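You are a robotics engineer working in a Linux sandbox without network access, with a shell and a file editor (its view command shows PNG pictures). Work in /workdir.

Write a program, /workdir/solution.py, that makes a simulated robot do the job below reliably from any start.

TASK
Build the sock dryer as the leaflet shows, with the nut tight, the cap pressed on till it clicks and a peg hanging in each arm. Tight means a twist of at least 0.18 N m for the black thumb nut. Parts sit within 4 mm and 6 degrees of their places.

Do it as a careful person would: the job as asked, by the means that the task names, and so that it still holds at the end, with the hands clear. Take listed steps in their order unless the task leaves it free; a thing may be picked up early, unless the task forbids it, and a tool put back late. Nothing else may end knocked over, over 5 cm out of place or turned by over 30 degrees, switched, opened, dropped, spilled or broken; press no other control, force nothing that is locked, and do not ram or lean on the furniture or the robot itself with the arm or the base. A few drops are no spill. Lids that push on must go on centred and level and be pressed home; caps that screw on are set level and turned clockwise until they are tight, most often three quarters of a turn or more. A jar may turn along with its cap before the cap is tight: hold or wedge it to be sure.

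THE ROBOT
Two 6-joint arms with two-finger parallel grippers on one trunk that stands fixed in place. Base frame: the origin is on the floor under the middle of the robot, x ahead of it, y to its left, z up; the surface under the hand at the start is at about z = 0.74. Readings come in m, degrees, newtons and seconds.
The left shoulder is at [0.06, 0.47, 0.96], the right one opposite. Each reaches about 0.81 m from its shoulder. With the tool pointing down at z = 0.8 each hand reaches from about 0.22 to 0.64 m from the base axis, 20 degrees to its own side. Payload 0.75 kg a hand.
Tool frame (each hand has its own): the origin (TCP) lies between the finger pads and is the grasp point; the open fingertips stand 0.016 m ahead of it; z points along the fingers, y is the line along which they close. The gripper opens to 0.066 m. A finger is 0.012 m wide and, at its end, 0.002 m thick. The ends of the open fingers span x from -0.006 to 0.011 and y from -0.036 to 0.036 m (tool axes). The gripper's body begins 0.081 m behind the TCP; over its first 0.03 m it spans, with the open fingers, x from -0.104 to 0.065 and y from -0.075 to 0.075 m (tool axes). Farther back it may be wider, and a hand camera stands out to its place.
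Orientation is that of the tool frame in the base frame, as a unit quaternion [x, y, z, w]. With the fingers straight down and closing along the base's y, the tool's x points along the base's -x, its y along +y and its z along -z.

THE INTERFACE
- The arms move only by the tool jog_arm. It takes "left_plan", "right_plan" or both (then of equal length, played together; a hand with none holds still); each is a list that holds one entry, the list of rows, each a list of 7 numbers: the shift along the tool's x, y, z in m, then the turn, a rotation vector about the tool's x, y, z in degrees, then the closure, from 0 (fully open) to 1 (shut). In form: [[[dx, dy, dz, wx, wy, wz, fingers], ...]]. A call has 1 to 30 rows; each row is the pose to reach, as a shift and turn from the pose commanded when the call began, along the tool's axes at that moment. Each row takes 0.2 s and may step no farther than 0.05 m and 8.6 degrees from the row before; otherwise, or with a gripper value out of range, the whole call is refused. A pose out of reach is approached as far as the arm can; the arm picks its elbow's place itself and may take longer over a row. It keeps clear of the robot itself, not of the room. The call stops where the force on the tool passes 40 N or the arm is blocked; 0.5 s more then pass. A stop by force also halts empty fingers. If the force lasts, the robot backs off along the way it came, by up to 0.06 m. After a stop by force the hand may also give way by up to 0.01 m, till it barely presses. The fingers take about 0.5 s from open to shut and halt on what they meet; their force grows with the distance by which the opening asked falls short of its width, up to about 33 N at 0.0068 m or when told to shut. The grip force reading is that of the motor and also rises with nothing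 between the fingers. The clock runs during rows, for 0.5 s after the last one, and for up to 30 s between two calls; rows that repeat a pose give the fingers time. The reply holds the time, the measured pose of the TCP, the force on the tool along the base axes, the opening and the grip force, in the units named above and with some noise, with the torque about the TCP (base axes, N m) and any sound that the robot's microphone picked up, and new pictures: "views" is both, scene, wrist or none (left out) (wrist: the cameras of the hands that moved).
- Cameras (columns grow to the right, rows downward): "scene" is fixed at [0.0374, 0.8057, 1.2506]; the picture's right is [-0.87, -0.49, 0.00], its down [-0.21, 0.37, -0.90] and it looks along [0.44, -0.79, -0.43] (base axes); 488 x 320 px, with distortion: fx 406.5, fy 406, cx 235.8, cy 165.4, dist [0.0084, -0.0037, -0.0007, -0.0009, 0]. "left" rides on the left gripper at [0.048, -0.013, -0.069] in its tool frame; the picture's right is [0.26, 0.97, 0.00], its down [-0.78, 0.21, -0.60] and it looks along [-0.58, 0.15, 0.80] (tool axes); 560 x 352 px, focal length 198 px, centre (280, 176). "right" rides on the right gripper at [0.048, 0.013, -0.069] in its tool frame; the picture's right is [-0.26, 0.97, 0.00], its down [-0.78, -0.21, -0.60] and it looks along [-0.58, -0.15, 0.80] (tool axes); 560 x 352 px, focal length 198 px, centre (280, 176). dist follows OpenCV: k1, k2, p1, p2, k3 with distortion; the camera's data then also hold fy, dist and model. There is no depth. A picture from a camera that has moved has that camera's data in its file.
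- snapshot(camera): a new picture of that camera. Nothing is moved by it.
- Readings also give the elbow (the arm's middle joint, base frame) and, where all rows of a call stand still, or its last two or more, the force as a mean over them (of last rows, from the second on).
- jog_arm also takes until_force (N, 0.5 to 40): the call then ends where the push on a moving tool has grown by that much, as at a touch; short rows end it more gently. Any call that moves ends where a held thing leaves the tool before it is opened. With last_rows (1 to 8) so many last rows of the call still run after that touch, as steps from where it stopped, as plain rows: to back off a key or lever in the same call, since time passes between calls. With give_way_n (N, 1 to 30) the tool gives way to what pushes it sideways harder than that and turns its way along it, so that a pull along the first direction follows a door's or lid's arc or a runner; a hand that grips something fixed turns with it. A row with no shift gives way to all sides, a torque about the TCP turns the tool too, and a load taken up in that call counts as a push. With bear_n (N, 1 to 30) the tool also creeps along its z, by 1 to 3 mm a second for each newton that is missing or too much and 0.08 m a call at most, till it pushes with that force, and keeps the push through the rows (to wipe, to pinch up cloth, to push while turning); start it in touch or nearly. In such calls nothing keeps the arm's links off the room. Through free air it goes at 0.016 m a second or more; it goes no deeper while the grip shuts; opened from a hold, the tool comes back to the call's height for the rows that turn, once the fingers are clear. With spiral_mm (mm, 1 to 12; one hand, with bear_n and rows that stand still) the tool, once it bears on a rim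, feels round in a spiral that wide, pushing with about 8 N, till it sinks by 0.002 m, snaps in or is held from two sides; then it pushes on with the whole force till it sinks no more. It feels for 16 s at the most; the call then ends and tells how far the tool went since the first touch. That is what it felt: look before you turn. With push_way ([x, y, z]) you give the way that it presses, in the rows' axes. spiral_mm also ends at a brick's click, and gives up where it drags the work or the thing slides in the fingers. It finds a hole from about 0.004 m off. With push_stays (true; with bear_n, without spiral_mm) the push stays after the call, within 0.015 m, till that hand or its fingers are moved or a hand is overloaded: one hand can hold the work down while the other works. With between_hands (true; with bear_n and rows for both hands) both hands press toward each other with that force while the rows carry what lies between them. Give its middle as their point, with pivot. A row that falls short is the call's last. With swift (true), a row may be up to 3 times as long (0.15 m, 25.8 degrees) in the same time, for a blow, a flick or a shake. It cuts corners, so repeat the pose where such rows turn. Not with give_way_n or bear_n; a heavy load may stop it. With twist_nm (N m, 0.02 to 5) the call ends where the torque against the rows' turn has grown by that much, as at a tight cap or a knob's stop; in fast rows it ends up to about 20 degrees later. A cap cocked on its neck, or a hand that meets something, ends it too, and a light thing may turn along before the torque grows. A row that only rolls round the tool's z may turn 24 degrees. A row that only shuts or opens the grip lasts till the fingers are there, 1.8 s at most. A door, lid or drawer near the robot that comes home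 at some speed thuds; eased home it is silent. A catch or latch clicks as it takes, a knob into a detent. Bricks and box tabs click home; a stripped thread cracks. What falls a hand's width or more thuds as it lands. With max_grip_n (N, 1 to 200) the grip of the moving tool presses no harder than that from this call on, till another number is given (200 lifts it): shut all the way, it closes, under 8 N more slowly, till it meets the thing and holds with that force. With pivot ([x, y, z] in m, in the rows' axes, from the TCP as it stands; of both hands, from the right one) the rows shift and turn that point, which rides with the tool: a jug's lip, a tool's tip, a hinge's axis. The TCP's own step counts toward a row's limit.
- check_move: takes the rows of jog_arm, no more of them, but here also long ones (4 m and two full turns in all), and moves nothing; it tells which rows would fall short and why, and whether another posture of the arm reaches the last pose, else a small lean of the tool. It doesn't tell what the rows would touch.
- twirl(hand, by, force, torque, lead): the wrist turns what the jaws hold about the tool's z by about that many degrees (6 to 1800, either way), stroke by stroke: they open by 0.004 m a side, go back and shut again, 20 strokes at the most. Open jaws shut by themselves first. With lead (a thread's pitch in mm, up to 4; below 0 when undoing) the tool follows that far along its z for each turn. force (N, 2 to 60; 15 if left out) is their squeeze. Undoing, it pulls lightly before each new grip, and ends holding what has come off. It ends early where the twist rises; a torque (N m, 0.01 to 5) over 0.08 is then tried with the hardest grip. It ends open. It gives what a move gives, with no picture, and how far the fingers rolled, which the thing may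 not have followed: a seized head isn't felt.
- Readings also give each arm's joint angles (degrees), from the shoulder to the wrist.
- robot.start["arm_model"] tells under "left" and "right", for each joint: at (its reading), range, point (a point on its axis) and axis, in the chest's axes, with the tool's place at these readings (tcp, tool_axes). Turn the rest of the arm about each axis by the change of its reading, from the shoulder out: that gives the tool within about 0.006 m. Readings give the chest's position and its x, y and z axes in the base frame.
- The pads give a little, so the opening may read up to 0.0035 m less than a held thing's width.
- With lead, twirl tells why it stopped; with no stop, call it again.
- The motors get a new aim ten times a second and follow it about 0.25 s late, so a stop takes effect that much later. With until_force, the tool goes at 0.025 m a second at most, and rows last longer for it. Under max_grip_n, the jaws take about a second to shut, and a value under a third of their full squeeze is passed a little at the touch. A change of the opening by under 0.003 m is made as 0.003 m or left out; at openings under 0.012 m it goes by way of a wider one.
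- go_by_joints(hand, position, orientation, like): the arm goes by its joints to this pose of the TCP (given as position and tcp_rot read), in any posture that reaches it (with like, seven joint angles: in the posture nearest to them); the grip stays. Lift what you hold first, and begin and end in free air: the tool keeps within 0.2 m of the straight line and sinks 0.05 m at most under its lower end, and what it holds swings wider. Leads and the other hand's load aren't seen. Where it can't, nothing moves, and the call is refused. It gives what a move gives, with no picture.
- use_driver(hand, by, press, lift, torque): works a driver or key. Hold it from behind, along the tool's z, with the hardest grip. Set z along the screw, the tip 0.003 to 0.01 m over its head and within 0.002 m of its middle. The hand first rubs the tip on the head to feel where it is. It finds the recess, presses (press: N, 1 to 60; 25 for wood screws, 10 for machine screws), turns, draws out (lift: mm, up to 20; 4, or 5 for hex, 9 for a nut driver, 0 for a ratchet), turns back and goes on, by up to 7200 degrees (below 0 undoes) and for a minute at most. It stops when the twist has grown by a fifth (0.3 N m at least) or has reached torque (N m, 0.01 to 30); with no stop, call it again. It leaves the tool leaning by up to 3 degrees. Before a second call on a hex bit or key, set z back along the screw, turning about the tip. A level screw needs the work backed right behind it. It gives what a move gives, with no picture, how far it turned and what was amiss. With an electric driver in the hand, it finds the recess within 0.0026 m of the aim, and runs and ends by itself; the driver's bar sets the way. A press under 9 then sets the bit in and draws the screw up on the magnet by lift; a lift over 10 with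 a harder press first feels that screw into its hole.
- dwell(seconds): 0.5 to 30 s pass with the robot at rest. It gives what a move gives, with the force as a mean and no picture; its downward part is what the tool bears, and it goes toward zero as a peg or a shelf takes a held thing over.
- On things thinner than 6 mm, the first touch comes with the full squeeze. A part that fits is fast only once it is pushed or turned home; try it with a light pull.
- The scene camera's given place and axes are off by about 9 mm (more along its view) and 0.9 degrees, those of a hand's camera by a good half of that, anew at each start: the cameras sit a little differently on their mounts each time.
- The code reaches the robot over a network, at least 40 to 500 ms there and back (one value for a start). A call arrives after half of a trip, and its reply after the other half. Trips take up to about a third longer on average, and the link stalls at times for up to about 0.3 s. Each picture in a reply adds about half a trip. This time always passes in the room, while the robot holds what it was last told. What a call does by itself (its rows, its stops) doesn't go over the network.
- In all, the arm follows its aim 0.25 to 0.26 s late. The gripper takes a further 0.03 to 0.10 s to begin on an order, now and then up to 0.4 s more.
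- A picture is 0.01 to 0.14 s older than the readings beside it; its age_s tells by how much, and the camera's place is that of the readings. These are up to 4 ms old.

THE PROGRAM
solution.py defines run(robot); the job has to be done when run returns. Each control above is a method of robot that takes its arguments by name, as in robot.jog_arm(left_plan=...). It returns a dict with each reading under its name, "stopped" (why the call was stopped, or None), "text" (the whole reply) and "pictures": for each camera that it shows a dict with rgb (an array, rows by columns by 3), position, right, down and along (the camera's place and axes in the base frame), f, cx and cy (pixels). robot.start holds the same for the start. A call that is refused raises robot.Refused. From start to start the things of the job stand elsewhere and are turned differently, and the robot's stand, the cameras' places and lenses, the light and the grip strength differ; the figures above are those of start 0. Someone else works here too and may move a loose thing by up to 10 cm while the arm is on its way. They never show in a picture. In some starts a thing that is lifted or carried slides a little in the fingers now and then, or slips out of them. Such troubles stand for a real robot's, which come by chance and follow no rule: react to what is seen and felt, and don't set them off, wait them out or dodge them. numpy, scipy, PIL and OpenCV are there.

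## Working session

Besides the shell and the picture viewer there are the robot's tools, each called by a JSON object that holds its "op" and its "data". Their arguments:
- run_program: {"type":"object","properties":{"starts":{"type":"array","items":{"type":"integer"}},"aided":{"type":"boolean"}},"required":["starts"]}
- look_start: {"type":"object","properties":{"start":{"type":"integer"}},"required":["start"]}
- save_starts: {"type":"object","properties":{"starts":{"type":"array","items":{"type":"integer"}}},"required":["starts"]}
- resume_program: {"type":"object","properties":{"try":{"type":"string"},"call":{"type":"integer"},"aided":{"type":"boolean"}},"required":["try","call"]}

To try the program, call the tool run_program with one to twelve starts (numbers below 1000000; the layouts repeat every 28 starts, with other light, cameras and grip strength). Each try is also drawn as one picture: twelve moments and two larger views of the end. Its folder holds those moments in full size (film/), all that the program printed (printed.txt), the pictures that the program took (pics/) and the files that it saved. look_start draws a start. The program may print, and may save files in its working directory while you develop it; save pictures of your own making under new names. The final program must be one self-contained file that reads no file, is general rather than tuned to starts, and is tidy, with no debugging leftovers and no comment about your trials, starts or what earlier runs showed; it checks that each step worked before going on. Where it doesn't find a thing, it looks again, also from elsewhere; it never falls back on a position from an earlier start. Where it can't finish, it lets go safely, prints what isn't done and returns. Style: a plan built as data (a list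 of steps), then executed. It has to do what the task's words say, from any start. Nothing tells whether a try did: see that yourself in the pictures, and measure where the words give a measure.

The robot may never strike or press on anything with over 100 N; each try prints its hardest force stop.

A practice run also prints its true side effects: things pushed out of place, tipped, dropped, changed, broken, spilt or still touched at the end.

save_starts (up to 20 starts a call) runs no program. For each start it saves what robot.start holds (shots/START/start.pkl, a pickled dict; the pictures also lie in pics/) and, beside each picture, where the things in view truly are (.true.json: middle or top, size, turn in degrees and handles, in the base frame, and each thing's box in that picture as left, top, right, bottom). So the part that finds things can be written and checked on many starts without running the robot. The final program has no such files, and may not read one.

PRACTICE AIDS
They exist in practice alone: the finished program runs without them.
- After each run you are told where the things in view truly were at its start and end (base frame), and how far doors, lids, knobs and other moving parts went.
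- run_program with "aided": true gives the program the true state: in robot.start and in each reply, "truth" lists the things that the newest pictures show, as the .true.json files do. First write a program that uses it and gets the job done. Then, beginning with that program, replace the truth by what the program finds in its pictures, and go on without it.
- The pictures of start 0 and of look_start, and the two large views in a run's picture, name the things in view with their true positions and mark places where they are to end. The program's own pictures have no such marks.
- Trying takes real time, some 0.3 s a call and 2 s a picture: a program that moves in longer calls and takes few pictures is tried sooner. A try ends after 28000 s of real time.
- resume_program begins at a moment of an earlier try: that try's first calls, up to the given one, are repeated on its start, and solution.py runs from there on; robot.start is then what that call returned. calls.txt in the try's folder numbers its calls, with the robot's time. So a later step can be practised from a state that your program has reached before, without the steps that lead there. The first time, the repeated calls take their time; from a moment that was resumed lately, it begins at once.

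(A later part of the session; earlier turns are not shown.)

```bash
cd /workdir && cat src/h_work.py src/j_plan.py
```

```text
# ---------------------------------------------------------------- the workplace

COUNTS = dict(dish=1, hub=1, disc=1, arm=6, sleeve=2, nut=1, cap=1, peg=6)
HOME = (0.30, 0.35, 1.06, 0, 0, 0)
# Poses to look from, for the left hand: place, heading, tilt and roll. The right hand mirrors them.
OVERVIEWS = [(0.33, 0.27, 1.06, 0, 0, 0), (0.40, 0.16, 1.06, -40, 10, 0), (0.42, 0.36, 1.06, -80, 25, 0),
             (0.50, 0.25, 1.06, -20, 20, -150), (0.42, 0.2, 1.06, 60, 10, 0)]
# Places on and round the board to look at from near by.
PATCHES = [(-0.13, 0.22), (-0.13, 0.42), (0.02, 0.45), (0.03, 0.3), (0.15, 0.35), (0.15, 0.2), (0.02, 0.17), (-0.05, 0.33),
           (-0.12, -0.12), (-0.13, -0.35), (0.0, -0.38), (0.13, -0.38), (0.13, -0.2), (0.0, -0.18)]
OUTSKIRTS = [(-0.15, 0.05), (0.13, 0.05), (0.22, 0.25), (0.2, 0.48), (0.0, 0.55), (-0.17, 0.52),
             (-0.17, -0.5), (0.0, -0.52), (0.15, -0.48), (0.12, -0.06), (-0.15, -0.05)]
STAND_PLAY = np.array([0.0015, 0.0015, 1e-4, 1e-3, 1e-3, 1.5 * DEG])
# How loosely parts sit: the point where they bear, millimetres and degrees.
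SLACK = dict(hub=(EYE, (0.3, 0.3, 0.7), (0.5, 0.5, 2)), arm=(at(TENON, 0, -0.003), (0.4, 0.4, 0.7), (3, 2, 2)), peg=(at(z=0.018), (1, 1, 1), (3, 3, 20)))


def keep_outs():
    """Walls before the leaflet and before the things at the table's end, in the board's frame."""
    y, z = grid(np.arange(-0.6, -0.03, 0.012), np.arange(0, 0.26, 0.012))
    x, h = grid(np.arange(-0.22, 0.5, 0.012), np.arange(0, 0.16, 0.012))
    return np.r_[np.c_[0.16 + 0.25 * z + 0.2 * np.maximum(y + 0.15, 0), y, TABLE + z], np.c_[x, 0.62 + 0.2 * h, TABLE + h]]


def resting_play(part):
    return spread(part, at(*part.place), (3, 3, 0.7), (1.2, 1.2, 5))


def gripped_play(arm):
    return spread(arm.held, arm.T @ at(*PAD), (2.5, 0.8, 2.5), (1.5, 5, 1.5))


def seated_play(part):
    bearing, millimetres, degrees = SLACK.get(part.kind, (EYE, (0.3, 0.3, 0.8), (0.7, 0.7, 1)))
    return spread(part, part.T @ bearing, millimetres, degrees)


class Workplace:
    """What is known of the table, and the means to look at it and to get about."""

    def __init__(self, robot):
        self.robot = robot
        self.arms = left, right = Arm(robot, 'left'), Arm(robot, 'right')
        left.other, right.other = right, left
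        self.layout = self.board = self.stand = self.vanished = None
        self.loose, self.placed = [], {}

    def things(self):
        return [self.board, self.stand, *self.placed.values(), *self.loose]

    def missing(self, kind):
        return COUNTS[kind] - sum(thing.kind == kind for thing in self.things() + [arm.held for arm in self.arms if arm.held])

    def space(self, arm=None):
        """The obstacles; for an arm that moves now, the other arm is one too."""
        points = [thing.points() for thing in self.things()] + [carry(self.layout, keep_outs())]
        return Space(self.layout, points + ([arm.other.points(arm.other.q)] if arm else []))

    def travel(self, arm, q):
        if q is None:
            raise Setback(f'the {arm.side} arm has no place to go')
        way = self.space(arm).route(arm, q) if self.stand else [q]
        arm.drift, arm.way_out = EYE, None
        arm.go(way)

    def travel_near(self, arm, q, tool):
        """Goes to a tool pose from which a straight way leads to a posture."""
        self.travel(arm, arm.line(q, [tool])[-1])

    def posture(self, arm, x, y, z, heading, tilt, roll):
        q, cost = ease(arm, tool_at(at(x, y * arm.way, z), heading * arm.way, tilt, roll * arm.way))
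        return q if cost < np.inf else None

    def park(self, arm):
        home = self.posture(arm, *HOME)
        if abs(arm.q - home).max() > 8 * DEG:
            self.travel(arm, home)

    def open_up(self, arm):
        """Opens an empty hand as wide as there is room for, to clear its camera's view."""
        if not arm.held and arm.width < OPEN - 0.003 and self.space(arm).hand_gap(arm.T, OPEN) > 0.004:
            arm.fingers(OPEN)

    def snap(self, *arms):
        arms[0].call('dwell', seconds=0.5)
        return [Picture(arm, self.robot.snapshot(camera=arm.side)['pictures'][arm.side]) for arm in arms]

    def view(self, arm, spot, distance, elevation, unlike=(), obstacles=()):
        """Moves a hand to where its camera sees a spot. Tells whether there is such a place."""
        blinds = self.things() + hand_at(arm.other.T, arm.other.width) + [arm.other.held] * bool(arm.other.held)
        q = viewpoint(self.space(arm).plus(*obstacles), arm, spot, blinds, distance, elevation, unlike)
        if q is not None:
            self.travel(arm, q)
            self.open_up(arm)
        return q is not None

    def tour(self, spots):
        """Pictures of places on the board, each from another side than the one before."""
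        pictures = []
        for spot in carry(self.layout, np.array([(x, y, 0.77) for x, y in spots])):
            arm = self.arms[int(spot[1] < self.layout[1, 3])]
            self.park(arm.other)
            if self.view(arm, spot, 0.19, 70, [picture.place for picture in pictures[-1:]]):
                pictures += self.snap(arm)
        return pictures

    def sight(self, pictures, part=None, play=None, starts=None):
        """Fits new pictures to the known things and the dryer to the pictures; then a part, from some starting poses."""
        holding = [picture for picture in pictures if picture.arm.held]
        for picture in holding:
            picture.arm.held.ride(picture)
        self.stand.home = self.stand.local
        marks = [thing for thing in self.things() if thing is not part]
        free = {self.stand: STAND_PLAY} | {thing: seated_play(thing) for thing in self.placed.values() if thing is not part}
        found = fit(pictures, marks, free, (4, 3, 2, 1.5, 1), 2 * CAMERA_PLAY, blinds=[part] * bool(part))
        dryer = [found[thing] for thing in free]
        if rate(*dryer) < 0.45 and np.sum(dryer, 0)[1] > 100:
            self.find_stand(pictures)
            fit(pictures, marks, free, (2, 1.5, 1), 2 * CAMERA_PLAY, blinds=[part] * bool(part))
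        if part:
            strays = RANDOM.normal(size=(12, 6)) @ play.T * np.linspace(0, 3, 12)[:, None]
            pin(part, pictures, marks, play, part.local @ pose(strays) if starts is None else starts)
            marks, free[part] = [*marks, part], play
        for thing, counts in fit(pictures, marks, free, (1.5, 1, 1)).items():
            thing.rating = rate(counts)
        calibrate(pictures)
        for picture in pictures:
            if abs(picture.arm.q - picture.q).max() < 0.5 * DEG:
                picture.arm.drift = picture.T @ inv(picture.arm.camera(picture.q)) @ picture.arm.drift
        for picture in holding:
            picture.arm.held.ride(picture.arm)

    def find_stand(self, pictures):
        """Looks for the stand round its last known pose; it is taken to have moved only if it fits much better there."""
        before = self.stand.home
        for thing in [*pictures, *self.placed.values()]:
            thing.local = thing.home
        pin(self.stand, pictures, self.things(), 2 * STAND_PLAY, [before])
        rating, strays = self.stand.rating, RANDOM.normal(size=(80, 6)) * [1, 1, 0, 0, 0, 15] * np.linspace(0.003, 0.015, 80)[:, None]
        pin(self.stand, pictures, self.things(), 2 * STAND_PLAY, before @ pose(strays), 0.65)
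        self.stand.local = self.stand.home = self.stand.local if self.stand.rating > rating + 0.15 else before

    def survey(self):
        """Finds the board, calibrates both arms on it and finds the parts."""
        pictures, self.stand = [], None
        for arm in self.arms:
            arm.go([arm.q - [0, 2 * max(0.01, 1.06 - arm.place[2]), 0, 0, 0, 0]])
        for arm in self.arms:
            self.park(arm.other)
            for view in OVERVIEWS:
                if (q := self.posture(arm, *view)) is not None:
                    self.travel(arm, q)
                    pictures += self.snap(arm)
        self.layout = find_board(pictures)
        align(pictures, self.layout, 40)
        self.board, self.stand = Thing('board', self.layout), Thing('mast', self.layout)
        self.loose = [Thing('peg', self.layout @ at(0.0755, -0.175 - 0.047 * k, 0.789) @ turn(2, np.pi / 2)) for k in range(6)]
        pictures += self.tour(PATCHES)
        align(pictures, self.layout, 7)
        for _ in range(2):
            self.gather(pictures, COUNTS)
            fit(pictures, self.things(), {thing: LOOSE for thing in self.loose}, (1.5, 1, 1), 2 * CAMERA_PLAY)
            for picture in pictures:
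                picture.arm.sightings.clear()
                fit([picture], self.things(), widths=(1, 1), play=3 * CAMERA_PLAY)
            calibrate(pictures)

    def gather(self, pictures, kinds):
        """Searches the pictures for the parts that are missing."""
        for picture in pictures:
            picture.view = picture.clear(self.things())
        volume = cache(lambda colour: Volume(pictures, colour, self.layout, np.array([-0.25, -0.55, TABLE - 0.002]), np.array([0.32, 0.6, 0.81])))
        for kind in filter(self.missing, kinds):
            for thing in self.things()[1:]:
                volume(SHAPES[kind].colour).erase(thing)
            self.loose += search(kind, pictures, volume(SHAPES[kind].colour), self.things(), self.missing(kind))

    def look_for(self, kind):
        """Looks for missing parts: round the place where one vanished, then, if none is at hand, all over."""
        tours, pictures = [PATCHES, OUTSKIRTS], []
        if self.vanished:
            tours.insert(0, carry(inv(self.layout), self.vanished.place + ring(0.05, 0, 4))[:, :2])
        for spots in tours:
            if spots is tours[0] and self.vanished or not any(part.kind == kind for part in self.loose):
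                new = self.tour(spots)
                for picture in new:
                    self.sight([picture])
                pictures += new
                self.gather(pictures, [kind])
        self.vanished = None


# ---------------------------------------------------------------- the job

# A seat is a pose on the part that an earlier step (base) has placed, or on the stand. The part slides into it by a depth,
# and the last bit (snap) only under a firm push.
Step = namedtuple('Step', 'name action kind base seat depth snap', defaults=(None, None, None, 0, 0))
ARM_ANGLES = (30, 330, 90, 270, 150, 210)


def on_mast(name, kind, height, yaw=0, snap=0):
    return Step(name, Builder.install, kind, None, at(z=height) @ turn(2, yaw * DEG), MAST_TOP - height - nose(kind)[2], snap)


PLAN = [
    Step('find the parts', lambda builder, step: builder.survey()),
    on_mast('dish', 'dish', 0.790),
    on_mast('lower sleeve', 'sleeve', 0.832),
    on_mast('upper sleeve', 'sleeve', 0.874),
    on_mast('hub', 'hub', 0.9067, yaw=30),
    *[Step(f'arm {k + 1}', Builder.install, 'arm', 'hub', turn(2, (angle - 30) * DEG) @ at(SOCKET - TENON, 0, 0.0086), 0.0176)
      for k, angle in enumerate(ARM_ANGLES)],
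    on_mast('disc', 'disc', 0.9362),
    on_mast('nut', 'nut', 0.957),
    Step('tighten the nut', Builder.tighten, 'nut', 'nut'),
    on_mast('cap', 'cap', 0.968, snap=0.005),
    *[Step(f'peg {k + 1}', Builder.install, 'peg', f'arm {k + 1}', at(RING, 0, -0.002), 0.048) for k in range(6)],
]


def attempt(builder, step, tries=8):
    """Carries out a step, beginning again after each setback. Tells whether it was done."""
    for _ in range(tries):
        try:
            builder.recover()
            step.action(builder, step)
            return True
        except Setback as setback:
            print(f'{step.name}: {setback}')
    return False


def clear_hands(builder, step):
    for arm in builder.arms:
        if arm.held:
            builder.set_down(arm)
    for arm in builder.arms:
        builder.park(arm)


def run(robot):
    builder = Builder(robot)
    for index, step in enumerate(PLAN):
        if not attempt(builder, step):
            print('Not done:', ', '.join(step.name for step in PLAN[index:]))
            break
    else:
        print('The sock dryer is built.')
    if not attempt(builder, Step('clear the hands', clear_hands)):
        print('Not done: clear the hands')
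```

```bash
cd /workdir && cat src/i_build.py
```

```text
# ---------------------------------------------------------------- handling parts

HOVER = 0.015
TIGHT, NUT_SEAT, NUT_GRIP = 0.24, 0.9495, 0.0035


def nose(kind):
    """The point of a part that enters first."""
    return np.array([TENON * (kind == 'arm'), 0, SHAPES[kind].corners[:, 2].min()])


def offset(part, goal):
    """Where a part's nose is from that of a goal pose, and by how much the part leans."""
    return (part.T - goal.T)[:3] @ [*nose(part.kind), 1], np.arccos(min(abs(part.T[:3, 2] @ goal.T[:3, 2]), 1))


def tool_over(arm, goal, height):
    """The tool pose that holds the part at a height over its goal."""
    return at(z=height) @ goal.T @ inv(arm.held.local)


class Builder(Workplace):
    """Picks parts up, passes them on and puts them in their seats."""

    def lose(self, part, reason):
        self.loose = [thing for thing in self.loose if thing is not part]
        self.placed = {name: thing for name, thing in self.placed.items() if thing is not part}
        self.vanished = part.ride(None)
        raise Setback(f'the {part.kind} {reason}')

    def close_in(self, arm, part, aim, grasp, width):
        """Moves in on a part and grips it. Tells whether it is held."""
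        arm.way_out = arm.T
        arm.fingers(opening(width))
        arm.settle(backed(aim, 0.025), 0.002, 2)
        arm.settle(aim, 0.0012, 3)
        return arm.take(part, aim, grasp, width)

    def pick(self, part, arm, q, aim, grasp, width):
        self.park(arm.other)
        self.travel_near(arm, q, backed(arm.tool(q)))
        self.open_up(arm)
        self.sight(self.snap(arm), part, resting_play(part))
        if part.rating < 0.55:
            self.lose(part, 'is not where it was')
        if not self.close_in(arm, part, part.T @ aim, grasp, width):
            self.lose(part, 'is not between the fingers')
        self.loose.remove(part)
        arm.way_out = at(z=PICK_LIFT) @ arm.T
        arm.glide(arm.way_out)

    def inspect(self, holder):
        """Measures with both cameras how the part sits in the hand. Tells whether it was seen well."""
        self.sight(self.snap(holder, holder.other), holder.held, gripped_play(holder))
        return holder.held.rating > 0.6

    def hand_over(self, giver, grasp, width):
        taker, part = giver.other, giver.held
        offer, take = meeting(self.space(), giver, grasp, width) or (None, None)
        self.park(taker)
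        self.travel(giver, offer)
        self.travel_near(taker, take, taker.tool(take) @ at(z=-0.05))
        self.open_up(taker)
        expected = part.local
        if not self.inspect(giver):
            self.set_down(giver)
        if not near(expected, part.local, 0.006, 10):
            return
        if not self.close_in(taker, part, part.T @ grasp, grasp, width):
            raise Setback(f'the {taker.side} hand missed the {part.kind}')
        giver.held, taker.way_out, giver.way_out = None, None, giver.T @ at(z=-0.05)
        giver.fingers(opening(giver.grip))
        giver.glide(giver.way_out)
        self.open_up(giver)
        self.inspect(taker)

    def set_down(self, arm):
        """Lays the held part on the board, to be found and picked up afresh."""
        self.park(arm.other)
        q = spare_place(self.space(arm), arm)
        self.travel(arm, None if q is None else arm.line(q, [at(z=0.05) @ arm.tool(q)])[-1])
        arm.way_out = arm.T
        arm.follow(arm.line(arm.q, [arm.tool(q)]))
        self.lose(arm.release(opening(arm.grip)), 'needs a new grip')

    def fetch(self, step, seat):
        """Gets a part into a hand that can put it in its seat. Gives that arm, its posture there and the part's pose."""
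        for _ in range(8):
            chooser = Chooser(self.space(), self.arms, step.kind, seat.T, step.depth + HOVER)
            arm = next((arm for arm in self.arms if arm.held), None)
            if not arm:
                pick = chooser.from_table([part for part in self.loose if part.kind == step.kind])
                if not pick:
                    raise Setback(f'no {step.kind} can be taken')
                self.pick(*pick)
            elif not (move := chooser.from_hand(arm)):
                self.set_down(arm)
            elif move[0]:
                self.hand_over(arm, *move[1])
            else:
                return arm, *move[1]
        raise Setback(f'the {step.kind} does not come to hand')

    def line_up(self, arm, q, goal, depth, afresh):
        """Holds the part just over the mouth of its seat, with the other hand watching."""
        mouth, watcher, expected = (at(z=depth + 0.004) @ goal.T @ [*nose(arm.held.kind), 1])[:3], arm.other, arm.held.local
        sweep = [arm.points(p, OPEN) for p in arm.line(q, [backed(arm.tool(q)), arm.tool(q), at(z=depth) @ arm.tool(q)], 0.04)]
        cameras, misses = [(arm.T @ arm.mount)[:3, 3]], 0
        for _ in range(6):
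            if afresh:
                self.view(watcher, mouth, 0.11, 25, cameras, sweep)
                cameras.append((watcher.T @ watcher.mount)[:3, 3])
            afresh = not self.inspect(arm)
            misses += afresh
            if misses == 3:
                arm.glide(arm.way_out)
                self.set_down(arm)
            if not afresh:
                if not near(expected, arm.held.local, 0.006, 8):
                    raise Setback(f'the {arm.held.kind} has shifted in the hand')
                shift, lean = offset(arm.held, goal)
                arm.settle(tool_over(arm, goal, depth + 0.004), 0.0006, 4)
                if norm((shift - [0, 0, depth + 0.004]) * [1, 1, 0.5]) < 0.002 and lean < 3 * DEG:
                    break

    def rub(self, arm, goal, aside):
        """Sweeps the part's nose over the mouth under a light push, the way that the arm is soft, on lines to either side."""
        middle = tool_over(arm, goal, offset(arm.held, goal)[0][2] - 0.003)
        outward = unit((goal.place - arm.shoulder[:3, 3]) * [1, 1, 0])
        point = (middle @ arm.held.local @ [*nose(arm.held.kind), 1])[:3]
        arm.glide(*[at(*out * aside * outward + across * 0.006 * np.cross(outward, [0, 0, 1])) @ about(point, turn(2, 40 * aside * out * across)) @ middle
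                    for out, across in ((1, 0), (1, 1), (1, -1), (-1, -1), (-1, 1), (-1, 0))], step=0.003)

    def lower(self, arm, goal, depth, stop):
        """Lowers the part to a height over its goal; where it catches, feels round for the way in. Tells whether it got there."""
        part, stalls, height = arm.held, 0, depth + 0.001
        while height > stop + (0.003 if stalls else 0.001) and stalls < 4:
            before = offset(part, goal)[0][2]
            if stalls:
                self.rub(arm, goal, 0.0008 * stalls - 0.0004)
            else:
                guided = goal.place[2] + height + nose(part.kind)[2] < HEXAGON_TOP - 0.008 and depth - height > 0.008
                arm.glide(tool_over(arm, goal, max(height - (0.015 if guided and height > 0.015 else 0.004), stop - 0.002)), step=0.004)
            shift, _ = offset(part, goal)
            height = shift[2]
            if stalls and height < before - 0.001:
                part.local = inv(arm.T) @ at(*-shift[:2]) @ part.T
            stalls = 0 if height < before - 0.001 else stalls + 1
        self.relax(arm)
        return stalls < 4

    def relax(self, arm):
        arm.push([arm.T], PAD, [np.zeros(3)])

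    def press(self, arm):
        """Pushes the held part down, harder and harder, till it clicks."""
        tool, point = arm.T, carry(arm.held.local, nose(arm.held.kind)[None])[0]
        for force in (8, 13, 18, 23, 28, 33):
            if not arm.push([tool] * 3, point, [(0, 0, -force)] * 3) or 'click' in arm.sounds:
                break
        self.relax(arm)
        if 'click' not in arm.sounds:
            raise Setback(f'the {arm.held.kind} does not click')

    def accept(self, step, part, goal):
        """Counts a part as placed if it was seen in its seat."""
        shift, lean = offset(part, goal)
        if part.rating > 0.5 and norm(shift) < 0.0035 and lean < 10 * DEG:
            part.ride(goal.base)
            part.home = goal.local
            if step.kind != 'peg':
                part.local = part.home = step.seat
            self.placed[step.name] = part
        return step.name in self.placed

    def look_at_seat(self, step, seat):
        """Looks for a part that has left the hand in its seat, or caught above it."""
        pictures = []
        for arm in self.arms:
            self.park(arm.other)
            if self.view(arm, seat.place + [0, 0, step.depth / 2], 0.14 + step.depth / 3, 40):
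                pictures += self.snap(arm)
        heights, yaws = grid(np.arange(0, step.depth + 0.004, 0.005), [0, 45, 90, 135] if step.kind == 'peg' else [0])
        part = Thing(step.kind, seat.local, seat.base)
        self.sight(pictures, part, 2 * seated_play(part), at(z=heights) @ seat.local @ turn(2, yaws * DEG))
        if not self.accept(step, part, seat) and part.rating > 0.7:
            self.loose.append(part.ride(None))

    def install(self, step):
        """Puts a part in its seat."""
        seat = Body(step.seat, self.placed.get(step.base, self.stand))
        if self.vanished and norm((self.vanished.place - seat.place)[:2]) < 0.04:
            self.look_at_seat(step, seat)
        if self.missing(step.kind):
            self.look_for(step.kind)
        self.vanished = None
        if step.name in self.placed:
            return
        arm, q, goal = self.fetch(step, seat)
        stop = goal[2, 3] - seat.place[2]
        goal = Body(at(z=-stop) @ goal).ride(seat.base)
        self.park(arm.other)
        self.travel_near(arm, q, tool_over(arm, goal, step.depth + HOVER))
        arm.way_out, arm.sounds = arm.T, ''
        for attempt in range(4):
            self.line_up(arm, q, goal, step.depth, afresh=attempt % 2 == 0)
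            if self.lower(arm, goal, step.depth, stop + step.snap):
                if not self.inspect(arm) or offset(arm.held, goal)[0][2] < stop + step.snap + 0.004:
                    break
            arm.glide(at(z=step.depth + 0.005 - offset(arm.held, goal)[0][2]) @ arm.T)
        else:
            raise Setback(f'the {step.kind} does not go in')
        if step.snap:
            self.press(arm)
        arm.way_out = backed(arm.T)
        part = arm.release(release_opening(arm.grip))
        arm.glide(arm.way_out)
        self.open_up(arm)
        part.base, part.local = goal.base, goal.local
        self.sight(self.snap(arm, arm.other), part, 2 * seated_play(part))
        if not self.accept(step, part, goal):
            self.lose(part, 'is not seen in its seat')

    def brace(self, arm, q):
        """Holds the stand down with the shut fingers."""
        if q is None:
            raise Setback(f'the {arm.side} hand cannot hold the stand')
        self.travel_near(arm, q, backed(arm.tool(q)))
        self.open_up(arm)
        on_stand = inv(self.stand.T) @ arm.tool(q)
        self.sight(self.snap(arm))
        arm.way_out = arm.T
        arm.fingers(0.001)
        arm.settle(self.stand.T @ on_stand, 0.0015)
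        for sink in (0.004, 0.008):
            arm.glide(at(z=-sink) @ self.stand.T @ on_stand)
        arm.push([arm.T] * 3, PAD + [0, 0, 0.005], [(0, 0, -16)] * 3)

    def wind(self, arm, nut, path, twists):
        """Turns the gripped nut along a swing, in smaller steps once it resists, and notes the twists. Tells whether it is tight."""
        done, rise = 0, 0
        while done < len(path) - 1:
            last = min(done + (1 if rise > 0.08 else 5), len(path) - 1)
            arm.go(path[last:done:-3][::-1])
            twists.append(arm.twist(nut.place))
            done, idle = last, np.clip(np.median(twists), 0.03, 0.12)
            rise = twists[-1] - idle
            DEBUG(self, arm, done, rise)
            if rise > TIGHT:
                arm.call('dwell', seconds=0.5)
                if arm.twist(nut.place) - idle > TIGHT:
                    return True
        return False

    def tighten(self, step):
        """Turns the nut down in swings of the hand, while the other hand holds the stand."""
        nut, space, choices = self.placed[step.base], self.space(), []
        for arm in self.arms:
            cost, swing = swings(space, arm, (*nut.place[:2], NUT_SEAT + NUT_GRIP))
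            if swing:
                other_cost, q = bracing(space.plus(*[arm.points(q, OPEN) for q in swing[0][::2]]), arm.other, self.stand.T)
                choices.append((cost + other_cost, arm, swing, q))
        if not choices:
            raise Setback('no hand can swing round the nut')
        cost, arm, (path, headings, tilt, roll), q = min(choices, key=lambda choice: choice[0])
        self.park(arm)
        self.brace(arm.other, q)
        self.travel_near(arm, path[0], backed(arm.tool(path[0])))
        arm.way_out, twists = arm.T, []
        for stroke in range(int(10 * 360 / np.ptp(headings))):
            if stroke % 2 == 0:
                self.open_up(arm)
                self.sight(self.snap(arm), nut, spread(nut, at(*nut.place), (0.3, 0.3, 1.5), (0.5, 0.5, 1)))
                arm.fingers(0.044)
            path = arm.trace(tool_at(at(*nut.place) @ at(z=NUT_GRIP), np.arange(headings[0], headings[-1] - 1, -2.5), tilt, roll), path[0])
            if path is None:
                raise Setback('the hand cannot swing round the nut')
            arm.go(path[:np.argmin(norm(path - arm.q)) + 1:3][::-1])
            arm.fingers(0.024)
            tight = self.wind(arm, nut, path, twists)
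            self.relax(arm)
            arm.fingers(0.044)
            if tight:
                break
        arm.way_out = backed(arm.T)
        self.recover()
        if not tight:
            raise Setback('the nut does not get tight')
        nut.local = nut.home = at(z=NUT_SEAT)

    def recover(self):
        """Gets both hands out of any tight place, the empty ones first."""
        for arm in sorted(self.arms, key=lambda arm: bool(arm.held)):
            self.vanished, arm.lost = arm.lost or self.vanished, None
            way_out, arm.way_out = arm.way_out, None
            if not arm.held and arm.closure == 1:
                arm.fingers(arm.width + 0.012)
            if arm.held:
                arm.held.base = arm
            if way_out is not None:
                arm.glide(way_out)
                self.open_up(arm)
```

```bash
cd /workdir && cat dev.py mk.py s7.py off.py ck.py; ls runs | tail -30; cat sh.py pv.py lg.py
```

```text
import pickle, time, traceback, os, io, base64
np.set_printoptions(precision=3, suppress=True, linewidth=200)
LOG = None
def say(*a):
    print(*a, file=LOG, flush=True) if LOG else print(*a)
class Rec:
    def __init__(s, robot, n0=0): s.r, s.start, s.Refused, s.log, s.n, s.t = robot, robot.start, robot.Refused, [], n0, 0
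    def __getattr__(s, name):
        if name.startswith('__'): raise AttributeError(name)
        def f(**kw):
            r = getattr(s.r, name)(**kw); s.n += 1; s.t = r.get('time_s', s.t)
            s.log.append((s.n, name, kw, {k: ({c: {**p, 'rgb': cv2.imencode('.png', p['rgb'])[1]} for c, p in v.items()} if k == 'pictures' else v) for k, v in r.items()}))
            if r.get('stopped'): say('   STOP', s.n, name, r['stopped'])
            for k in r:
                if 'heard' in k or 'reach' in k: say('   NOTE', s.n, k, r[k])
            return r
        return f
def fmt(T): return np.round(six(T) / [.001, .001, .001, DEG, DEG, DEG], 1)
def overlay(p, things, free, sc=2):
    im = cv2.resize(np.clip(p.tones[..., ::-1], 0, 255).astype(np.uint8), None, fx=sc, fy=sc, interpolation=cv2.INTER_CUBIC)
    for t in things:
        for u in p.project(carry(t.T, p.outline(t, things)[:, :3]))[0]:
            cv2.circle(im, tuple(np.round((u + .5) * sc - .5).astype(int)), 1, (0, 0, 255) if t is free else (0, 255, 0), -1)
    return im
def wrap_method(cls, name):
    def deco(f):
        old = getattr(cls, name); setattr(cls, name, lambda self, *a, **k: f(old, self, *a, **k))
    return deco
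@wrap_method(Workplace, 'sight')
def _(old, self, pictures, part=None, *a, **k):
    T, S, t = part and part.T, self.stand.T, time.time()
    with open(f's{self.robot.n:04d}.pkl', 'wb') as f: Pk(f).dump(((self, part, a, [p.n for p in pictures]), self.robot.n))
    old(self, pictures, part, *a, **k)
    say('   sight', self.robot.n, f'{part.kind} {part.rating:.2f} {fmt(inv(T) @ part.T)}' if part else '', f'stand {self.stand.rating:.2f}', fmt(inv(self.layout) @ self.stand.T)[[0, 1, 5]],
        *[f'{p.arm.side[0]} {1000 * apart(p.T, p.home)[0]:.1f}' for p in pictures], f'{time.time() - t:.1f}s')
    things = list(dict.fromkeys([*self.things(), *[part] * bool(part)]))
    cv2.imwrite(f'o{self.robot.n:04d}.jpg', np.hstack([overlay(p, things, part) for p in pictures[:2]]), [cv2.IMWRITE_JPEG_QUALITY, 75])
@wrap_method(Picture, '__init__')
def _(old, self, arm, data): old(self, arm, data); self.n = arm.robot.n
@wrap_method(Workplace, 'gather')
def _(old, self, pictures, kinds):
    with open(f'g{self.robot.n:04d}.pkl', 'wb') as f: Pk(f).dump(((self, list(kinds), [(p.n, p.T) for p in pictures]), self.robot.n))
    n = len(self.loose); old(self, pictures, kinds)
    say('   gather', self.robot.n, len(pictures), *[f'{t.kind}:{t.rating:.2f}' + (f'@{np.round(t.place, 3)} up {t.T[2, 2]:.1f}' if len(kinds) == 1 else '') for t in self.loose[n:]], 'missing', [k for k in COUNTS if self.missing(k)])
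@wrap_method(Chooser, 'from_table')
def _(old, self, parts):
    t = time.time(); c = old(self, parts)
    if c: say(f'   pick {time.time() - t:.1f}s', c.arm.side, 'w', c.width, 'part', np.round(c.part.place, 3), 'pad', np.round(carry(c.aim, PAD[None])[0], 3), 'z', np.round(c.arm.tool(c.q)[:3, 2], 2), 'q', np.round(c.q / DEG))
    return c
@wrap_method(Chooser, 'from_hand')
def _(old, self, arm):
    t = time.time(); c = old(self, arm)
    say(f'   from_hand {time.time() - t:.1f}s', arm.side, c and (c[0], (np.round(c[1][0] / DEG), np.round(c[1][1][2, 3], 3)) if not c[0] else (np.round(carry(c[1][0], PAD[None])[0], 3), c[1][1])))
    return c
@wrap_method(Arm, 'take')
def _(old, self, part, aim, grasp, width):
    m = fmt(inv(self.T) @ aim); r = old(self, part, aim, grasp, width); say('   take', self.robot.n, self.side, r, width, self.width, m); return r
@wrap_method(Builder, 'rub')
def _(old, self, arm, goal, radius):
    a = offset(arm.held, goal)[0]; old(self, arm, goal, radius); say('   rub', self.robot.n, round(radius * 1000, 1), np.round(1000 * a, 1), np.round(1000 * offset(arm.held, goal)[0], 1))
@wrap_method(Builder, 'lower')
def _(old, self, arm, goal, *a):
    s = offset(arm.held, goal)[0]; r = old(self, arm, goal, *a); say('   lower', self.robot.n, r, np.round(1000 * s, 1), np.round(1000 * offset(arm.held, goal)[0], 1)); return r
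@wrap_method(Builder, 'accept')
def _(old, self, step, part, goal):
    s, l = offset(part, goal); r = old(self, step, part, goal); say('   accept', r, np.round(1000 * s, 1), round(l / DEG, 1), round(part.rating, 2)); return r
class Pk(pickle.Pickler):
    def persistent_id(s, o):
        if isinstance(o, Rec): return ('robot',)
        if isinstance(o, Shape): return ('shape', next(k for k, v in SHAPES.items() if v is o))
        if isinstance(o, type) and globals().get(o.__name__) is o and o.__name__ in ('Builder', 'Arm', 'Thing', 'Body'): return ('class', o.__name__)
def checkpoint(b, name):
    with open(f'ck_{name}.pkl', 'wb') as f: Pk(f).dump((b, b.robot.n))
    say('CK', name, 'call', b.robot.n, 't', round(b.robot.t), time.strftime('%H:%M:%S'))
def restore(data, rec):
    u = pickle.Unpickler(io.BytesIO(data)); u.persistent_load = lambda i: rec if i[0] == 'robot' else SHAPES[i[1]] if i[0] == 'shape' else globals()[i[1]]
    b, rec.n = u.load()
    return b
_print = print
def steps(b, first=0, last=99):
    for i, step in list(enumerate(PLAN))[first:last]:
        ok = attempt(b, step)
        checkpoint(b, f'{i:02d}')
        if not ok: print('FAILED', i, step.name); break
    else: print('DONE', round(b.robot.t))
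    attempt(b, Step('clear', clear_hands))
def run(robot):
    global LOG, print
    LOG = open('trace.txt', 'w')
    def print(*a, **k):
        _print(*a, **k)
        if 'file' not in k: _print('>>', rec.n, *a, file=LOG, flush=True)
    rec = Rec(robot)
    try:
        b = restore(base64.b64decode(RESUME), rec) if RESUME else Builder(rec)
        if RESUME: [a.read(robot.start) for a in b.arms]
        script(b)
    except Exception:
        print(traceback.format_exc(-4)[-1200:])
    pickle.dump((rec.log, robot.start), open('log.pkl', 'wb'))
def DEBUG(b, arm, done, twist):
    r = b.robot.log[-1][3]
    say('   wind', b.robot.n, done, round(twist, 2), arm.torque, arm.force, arm.width, arm.other.force, [(t['centre'], t['yaw']) for t in r.get('truth', []) if 'nut' in t['name'] or 'hub' in t['name']])
import sys,glob,base64
src=''.join(open(f).read() for f in sorted(glob.glob('src/[a-k]_*.py')))
res=base64.b64encode(open(sys.argv[2],'rb').read()).decode() if len(sys.argv)>2 else ''
open('solution.py','w').write(src+open('dev.py').read()+f'\nRESUME={res!r}\n'+open(sys.argv[1]).read())
compile(open('solution.py').read(),'solution.py','exec')
def script(b): steps(b)
from ck import *
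KIND={'peg dish':'dish','mast sleeve':'sleeve','dryer hub':'hub','dryer arm':'arm','hanging peg':'peg','clamp disc':'disc','black thumb nut':'nut','mast cap':'cap'}
def logged(run):
    run=glob.glob(f'runs/{run}')[0]
    log,Fk.start=pickle.load(open(run+'/log.pkl','rb'))
    return run,log
def pictures_of(b,log,lo,hi):
    out=[]
    for n,name,kw,r in log:
        if n>hi: break
        if 'left_position' in r and n>=lo-3:
            for a in b.arms: a.read(r)
        if n>=lo:
            for c,p in r.get('pictures',{}).items():
                q=Picture(b.arms[c=='right'],{**p,'rgb':cv2.imdecode(p['rgb'],1)}); q.n=n; q.truth=r.get('truth',[]); out.append(q)
    return out
def truth_of(pictures):
    T=[]
    for p in pictures[::-1]:
        for t in p.truth:
            if not any(u['name']==t['name'] and norm(np.array(u['centre'])-t['centre'])<.006 for u in T): T.append(t)
    return T
def surveyed(run):
    run,log=logged(run); b=Builder(Rec(Fk())); n=pickle_n(run,'00'); P=pictures_of(b,log,1,n)
    first=P[:-14]
    b.layout=find_board(first); align(first,b.layout,40)
    b.board,b.stand=Thing('board',b.layout),Thing('mast',b.layout)
    b.loose=[Thing('peg', b.layout @ at(0.0755, -0.175 - 0.047 * k, 0.789) @ turn(2, np.pi / 2)) for k in range(6)]
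    align(P,b.layout,7)
    return b,P
def pickle_n(run,k): return load(f'{run}/ck_{k}.pkl').robot.n
def shift_of(b,T):
    pegs=[t['centre'] for t in T if t['name']=='hanging peg']
    return b.layout[:3,3]-[pegs[0][0]-.076,max(p[1] for p in pegs)+.175,0]
def sheet(ims,cols,out='v/a.png'):
    ims=list(ims)+[0*ims[0]]*(-len(ims)%cols); cv2.imwrite(out,np.vstack([np.hstack(ims[i:i+cols]) for i in range(0,len(ims),cols)]))
def crop(p,thing,things=(),half=70,sc=3):
    im=overlay(p,[thing],thing,sc); u=np.clip(p.project(thing.place[None])[0][0],half,p.size-half).astype(int)*sc
    return im[u[1]-half*sc:u[1]+half*sc,u[0]-half*sc:u[0]+half*sc]
_logs={}
def dump(run,name):
    if run not in _logs: _logs.clear(); _logs[run]=logged(run)
    d,log=_logs[run]; u=pickle.Unpickler(open(f'{d}/{name}.pkl','rb')); rec=Rec(Fk())
    u.persistent_load=lambda i: rec if i[0]=='robot' else SHAPES[i[1]] if i[0]=='shape' else globals()[i[1]]
    x,rec.n=u.load(); b=x[0]
    keep=[(a.q,a.width) for a in b.arms]; P=[]
    for n in x[-1]:
        p=pictures_of(b,log,*[n if name[0]=='s' else n[0]]*2)[0]; P.append(p)
        if name[0]=='g': p.fingers; p.local=n[1]
    for a,k in zip(b.arms,keep): a.q,a.width=k
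    return (b,P,*x[1:-1])
import glob,sys
for f in sorted(glob.glob('src/[a-k]_*.py')): exec(compile(open(f).read(),f,'exec'))
exec(open('dev.py').read())
class Fk:
    start=None; Refused=KeyError
def load(f): return restore(open(f,'rb').read(),Rec(Fk()))
011_start20
011_start22
011_start26
011_start7
012_start10
012_start11
012_start13
012_start16
012_start22
012_start23
012_start25
012_start26
012_start27
012_start7
013_start0
014_start0
015_start0
016_start0
017_start0
018_start0
019_start0
020_start0
021_start0
022_start0
023_start0
024_start0
025_start0
026_start0
026_start17
026_start4
import sys,cv2,numpy as np,glob
run=glob.glob(f'runs/{sys.argv[1]}*')[0] if not sys.argv[1].startswith('runs') else sys.argv[1]
sc=0.7
ims=[]
for n in sys.argv[2:]:
    if n.startswith('s='): sc=float(n[2:]); continue
    im=cv2.imread(f'{run}/o{int(n):04d}.jpg')
    for k in range(im.shape[1]//1120):
        t=cv2.resize(im[:,k*1120:(k+1)*1120],None,fx=sc,fy=sc,interpolation=cv2.INTER_AREA); cv2.putText(t,n,(5,20),0,.7,(0,255,255),2); ims.append(t)
ims+=[0*ims[0]]*(len(ims)%2)
cv2.imwrite('v/a.png',np.vstack([np.hstack(ims[i:i+2]) for i in range(0,len(ims),2)]))
import pickle,sys,glob,cv2,numpy as np
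run=glob.glob(f'runs/{sys.argv[1]}')[0]
log,start=pickle.load(open(run+'/log.pkl','rb'))
sc,cols=1,2; want=[]
for a in sys.argv[2:]:
    if a.startswith('s='): sc=float(a[2:])
    elif a.startswith('c='): cols=int(a[2:])
    else: lo,_,hi=a.partition('-'); want+=range(int(lo),int(hi or lo)+1)
ims=[]
for n,name,kw,r in log:
    if n in want:
        for c,p in r.get('pictures',{}).items():
            t=cv2.resize(cv2.imdecode(p['rgb'],1)[...,::-1],(int(560*sc),int(352*sc)),interpolation=cv2.INTER_CUBIC if sc>1 else cv2.INTER_AREA).copy(); cv2.putText(t,f'{n}{c[0]}',(5,20),0,.6,(0,255,255),2); ims.append(t)
ims+=[0*ims[0]]*(-len(ims)%cols)
cv2.imwrite('v/a.png',np.vstack([np.hstack(ims[i:i+cols]) for i in range(0,len(ims),cols)]))
import pickle,sys,glob,numpy as np
run=glob.glob(f'runs/{sys.argv[1]}')[0]
log,start=pickle.load(open(run+'/log.pkl','rb'))
a,b=int(sys.argv[2]),int(sys.argv[3]); names=sys.argv[4:]
for n,name,kw,r in log:
    if a<=n<=b:
        side='left' if 'left_plan' in kw or kw.get('hand')=='left' or kw.get('camera')=='left' else 'right'
        rows=len(kw.get(side+'_plan',[[]])[0])
        if name in('jog_arm','go_by_joints'): print(n,side[0],rows,r['time_s'],r[side+'_position'],'F',r[side+'_contact_force'],'w',r[side+'_width'],'q',np.round(np.delete(r[side+'_joint angles'],2)).astype(int).tolist(),r['stopped'] or '',[r[k] for k in r if 'heard' in k] or '')
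        else: print(n,name,side[0] if name=='snapshot' else '',[r[k] for k in r if 'heard' in k] or '')
        t=[(t['name'],t['centre'],t['yaw'],t['tilt']) for t in r.get('truth',[]) if any(x in t['name'] for x in names)]
        if t and (name=='snapshot' or 'all' in names): print('     ',t)
```

```bash
cd /workdir && ls runs/026_start0 | head -50; grep -v "wind\|   sight\|   take" runs/026_start0/trace.txt | cut -c1-200 | tail -70
```

```text
calls.txt
ck_00.pkl
ck_01.pkl
ck_02.pkl
ck_03.pkl
ck_04.pkl
ck_05.pkl
ck_06.pkl
ck_07.pkl
ck_08.pkl
ck_09.pkl
ck_10.pkl
ck_11.pkl
ck_12.pkl
ck_13.pkl
ck_14.pkl
film
film.png
g0082.pkl
g0618.pkl
g1368.pkl
g1412.pkl
g1447.pkl
log.pkl
o0086.jpg
o0097.jpg
o0104.jpg
o0145.jpg
o0152.jpg
o0200.jpg
o0204.jpg
o0246.jpg
o0252.jpg
o0257.jpg
o0269.jpg
o0275.jpg
o0314.jpg
o0320.jpg
o0325.jpg
o0336.jpg
o0343.jpg
o0379.jpg
o0385.jpg
o0391.jpg
o0402.jpg
o0409.jpg
o0414.jpg
o0439.jpg
o0444.jpg
o0450.jpg
>> 604 arm 3: the arm needs a new grip
   gather 618 4 arm:0.91@[0.364 0.202 0.757] up 1.0 missing []
   pick 0.2s left w 0.0092 part [0.364 0.202 0.757] pad [-0.02  0.    0.01] z [ 0.   -0.82 -0.58] q [-19.  34. 124.  82. -50. -25.]
   from_hand 0.0s left (0, (array([-38.,  45.,  54., -45.,  57.,  68.]), np.float64(0.916)))
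   rub 653 0.4 [-0.2 -0.8 17.2] [-1.1 -1.7 14.2]
   lower 660 True [ 0.7  0.3 21.9] [0.7 0.1 0.7]
   accept True [ 0.2 -1.4  1.1] 2.9 0.83
CK 07 call 669 t 1179 20:48:08
   pick 0.2s left w 0.0129 part [0.523 0.357 0.755] pad [-0.025 -0.     0.01 ] z [-0.12 -0.41 -0.91] q [  1.  49.  76. -31.  65. -54.]
   from_hand 0.0s left (0, (array([-66.,  67.,  42., -81., -56., -22.]), np.float64(0.916)))
>> 697 arm 4: the left arm cannot reach that far
   from_hand 0.8s left (np.int64(1), (array([0.041, 0.   , 0.011]), np.float64(0.0264)))
   from_hand 0.0s right (0, (array([ 27.,  29.,  72.,  15.,  74., -67.]), np.float64(0.916)))
   lower 737 True [ 0.1 -0.  20.6] [-0.  -0.   0.3]
   accept True [0.7 0.9 1.1] 3.4 0.87
CK 08 call 746 t 1303 20:49:59
   pick 1.7s left w 0.0092 part [0.529 0.095 0.768] pad [-0.04  0.    0.01] z [ 0.71  0.   -0.7 ] q [-52.  44.  90.  67.  37.  72.]
   from_hand 0.2s left (np.int64(1), (array([0.015, 0.   , 0.01 ]), np.float64(0.0129)))
   from_hand 0.0s right (0, (array([ 45.,  29., 120., -17., -57., -79.]), np.float64(0.917)))
   lower 794 True [-0.2 -0.1 20.9] [ 0.3 -0.3  0. ]
   accept True [ 0.8 -0.1  0.9] 3.5 0.8
CK 09 call 803 t 1396 20:51:25
   pick 0.6s left w 0.0092 part [0.645 0.099 0.747] pad [-0.04  0.    0.01] z [ 0.18 -0.75 -0.64] q [-17.  67.  47. -61.  51.  93.]
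   from_hand 0.2s left (np.int64(1), (array([0.  , 0.  , 0.01]), np.float64(0.0092)))
   from_hand 0.0s right (0, (array([ 47.,  16.,  97., -14.,  40.,  27.]), np.float64(0.916)))
   lower 859 True [-0.8 -0.3 20.8] [0.8 0.5 0.5]
   accept True [ 0.7 -0.1  1.5] 3.8 0.82
CK 10 call 868 t 1497 20:52:58
   pick 6.1s right w 0.0542 part [ 0.511 -0.297  0.753] pad [-0.     0.     0.004] z [ 0.34 -0.04 -0.94] q [ 24.  35. 100. -20.  30.  48.]
   from_hand 0.0s right (0, (array([44., 33., 63., -4., 64., 16.]), np.float64(0.936)))
   lower 908 True [ 0.  -0.2 43. ] [0.1 0.6 1.8]
   accept True [0.3 0.5 0.9] 0.0 0.85
CK 11 call 916 t 1571 20:54:12
   pick 2.1s right w 0.0312 part [ 0.408 -0.315  0.757] pad [ 0.    -0.     0.003] z [-0.13 -0.32 -0.94] q [ 29.  36.  98. -13.  64. 150.]
   from_hand 0.0s right (0, (array([42., 33., 60., -0., 68.,  5.]), np.float64(0.957)))
   rub 945 0.4 [-0.1  2.1 21.3] [ 0.1 -0.5 18. ]
   rub 948 0.4 [ 0.2  0.3 14.8] [-0.5 -0.3 11.7]
   lower 954 True [-0.4  0.  25.9] [-0.3  0.5 -0.4]
   accept True [-0.4 -0.4 -0.5] 0.6 0.86
CK 12 call 963 t 1648 20:55:37
   NOTE 967 left hand out of reach, approached as far as the arm can row 19 (row 19: the arm would meet the robot's body; short by 0.002 m and 4.0 degrees)
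>> 967 tighten the nut: the left arm was stopped
CK 13 call 1339 t 2258 21:15:42
   pick 6.4s right w 0.017 part [ 0.49  -0.215  0.759] pad [-0.     0.     0.001] z [ 0.39  0.67 -0.63] q [ 18.  38. 113. -68. -33.  35.]
>> 1339 cap: no free way for the left arm
   pick 6.5s right w 0.017 part [ 0.49  -0.215  0.759] pad [-0.     0.     0.001] z [ 0.39  0.67 -0.63] q [ 18.  38. 113. -68. -33.  35.]
   from_hand 0.2s right (0, (array([ 53.,  23.,  87., -51.,  44.,  76.]), np.float64(0.968)))
   STOP 1353 jog_arm stopped in row 7 (right hand): the held thing left the tool; the commanded pose is now the measured one
>> 1353 cap: the cap slipped out of the right hand
   gather 1368 4 missing ['cap']
   gather 1412 18 missing ['cap']
   gather 1447 29 missing ['cap']
>> 1447 cap: no cap can be taken
   gather 1491 14 missing ['cap']
   gather 1526 25 missing ['cap']
>> 1526 cap: no cap can be taken
   gather 1570 14 missing ['cap']
   gather 1605 25 missing ['cap']
>> 1605 cap: no cap can be taken
   gather 1649 14 missing ['cap']
   gather 1684 25 missing ['cap']
>> 1684 cap: no cap can be taken
   gather 1728 14 missing ['cap']
   gather 1764 25 missing ['cap']
>> 1764 cap: no cap can be taken
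   gather 1808 14 missing ['cap']
   gather 1844 25 missing ['cap']
>> 1844 cap: no cap can be taken
CK 14 call 1844 t 3148 21:25:49
>> 1844 FAILED 14 cap
```

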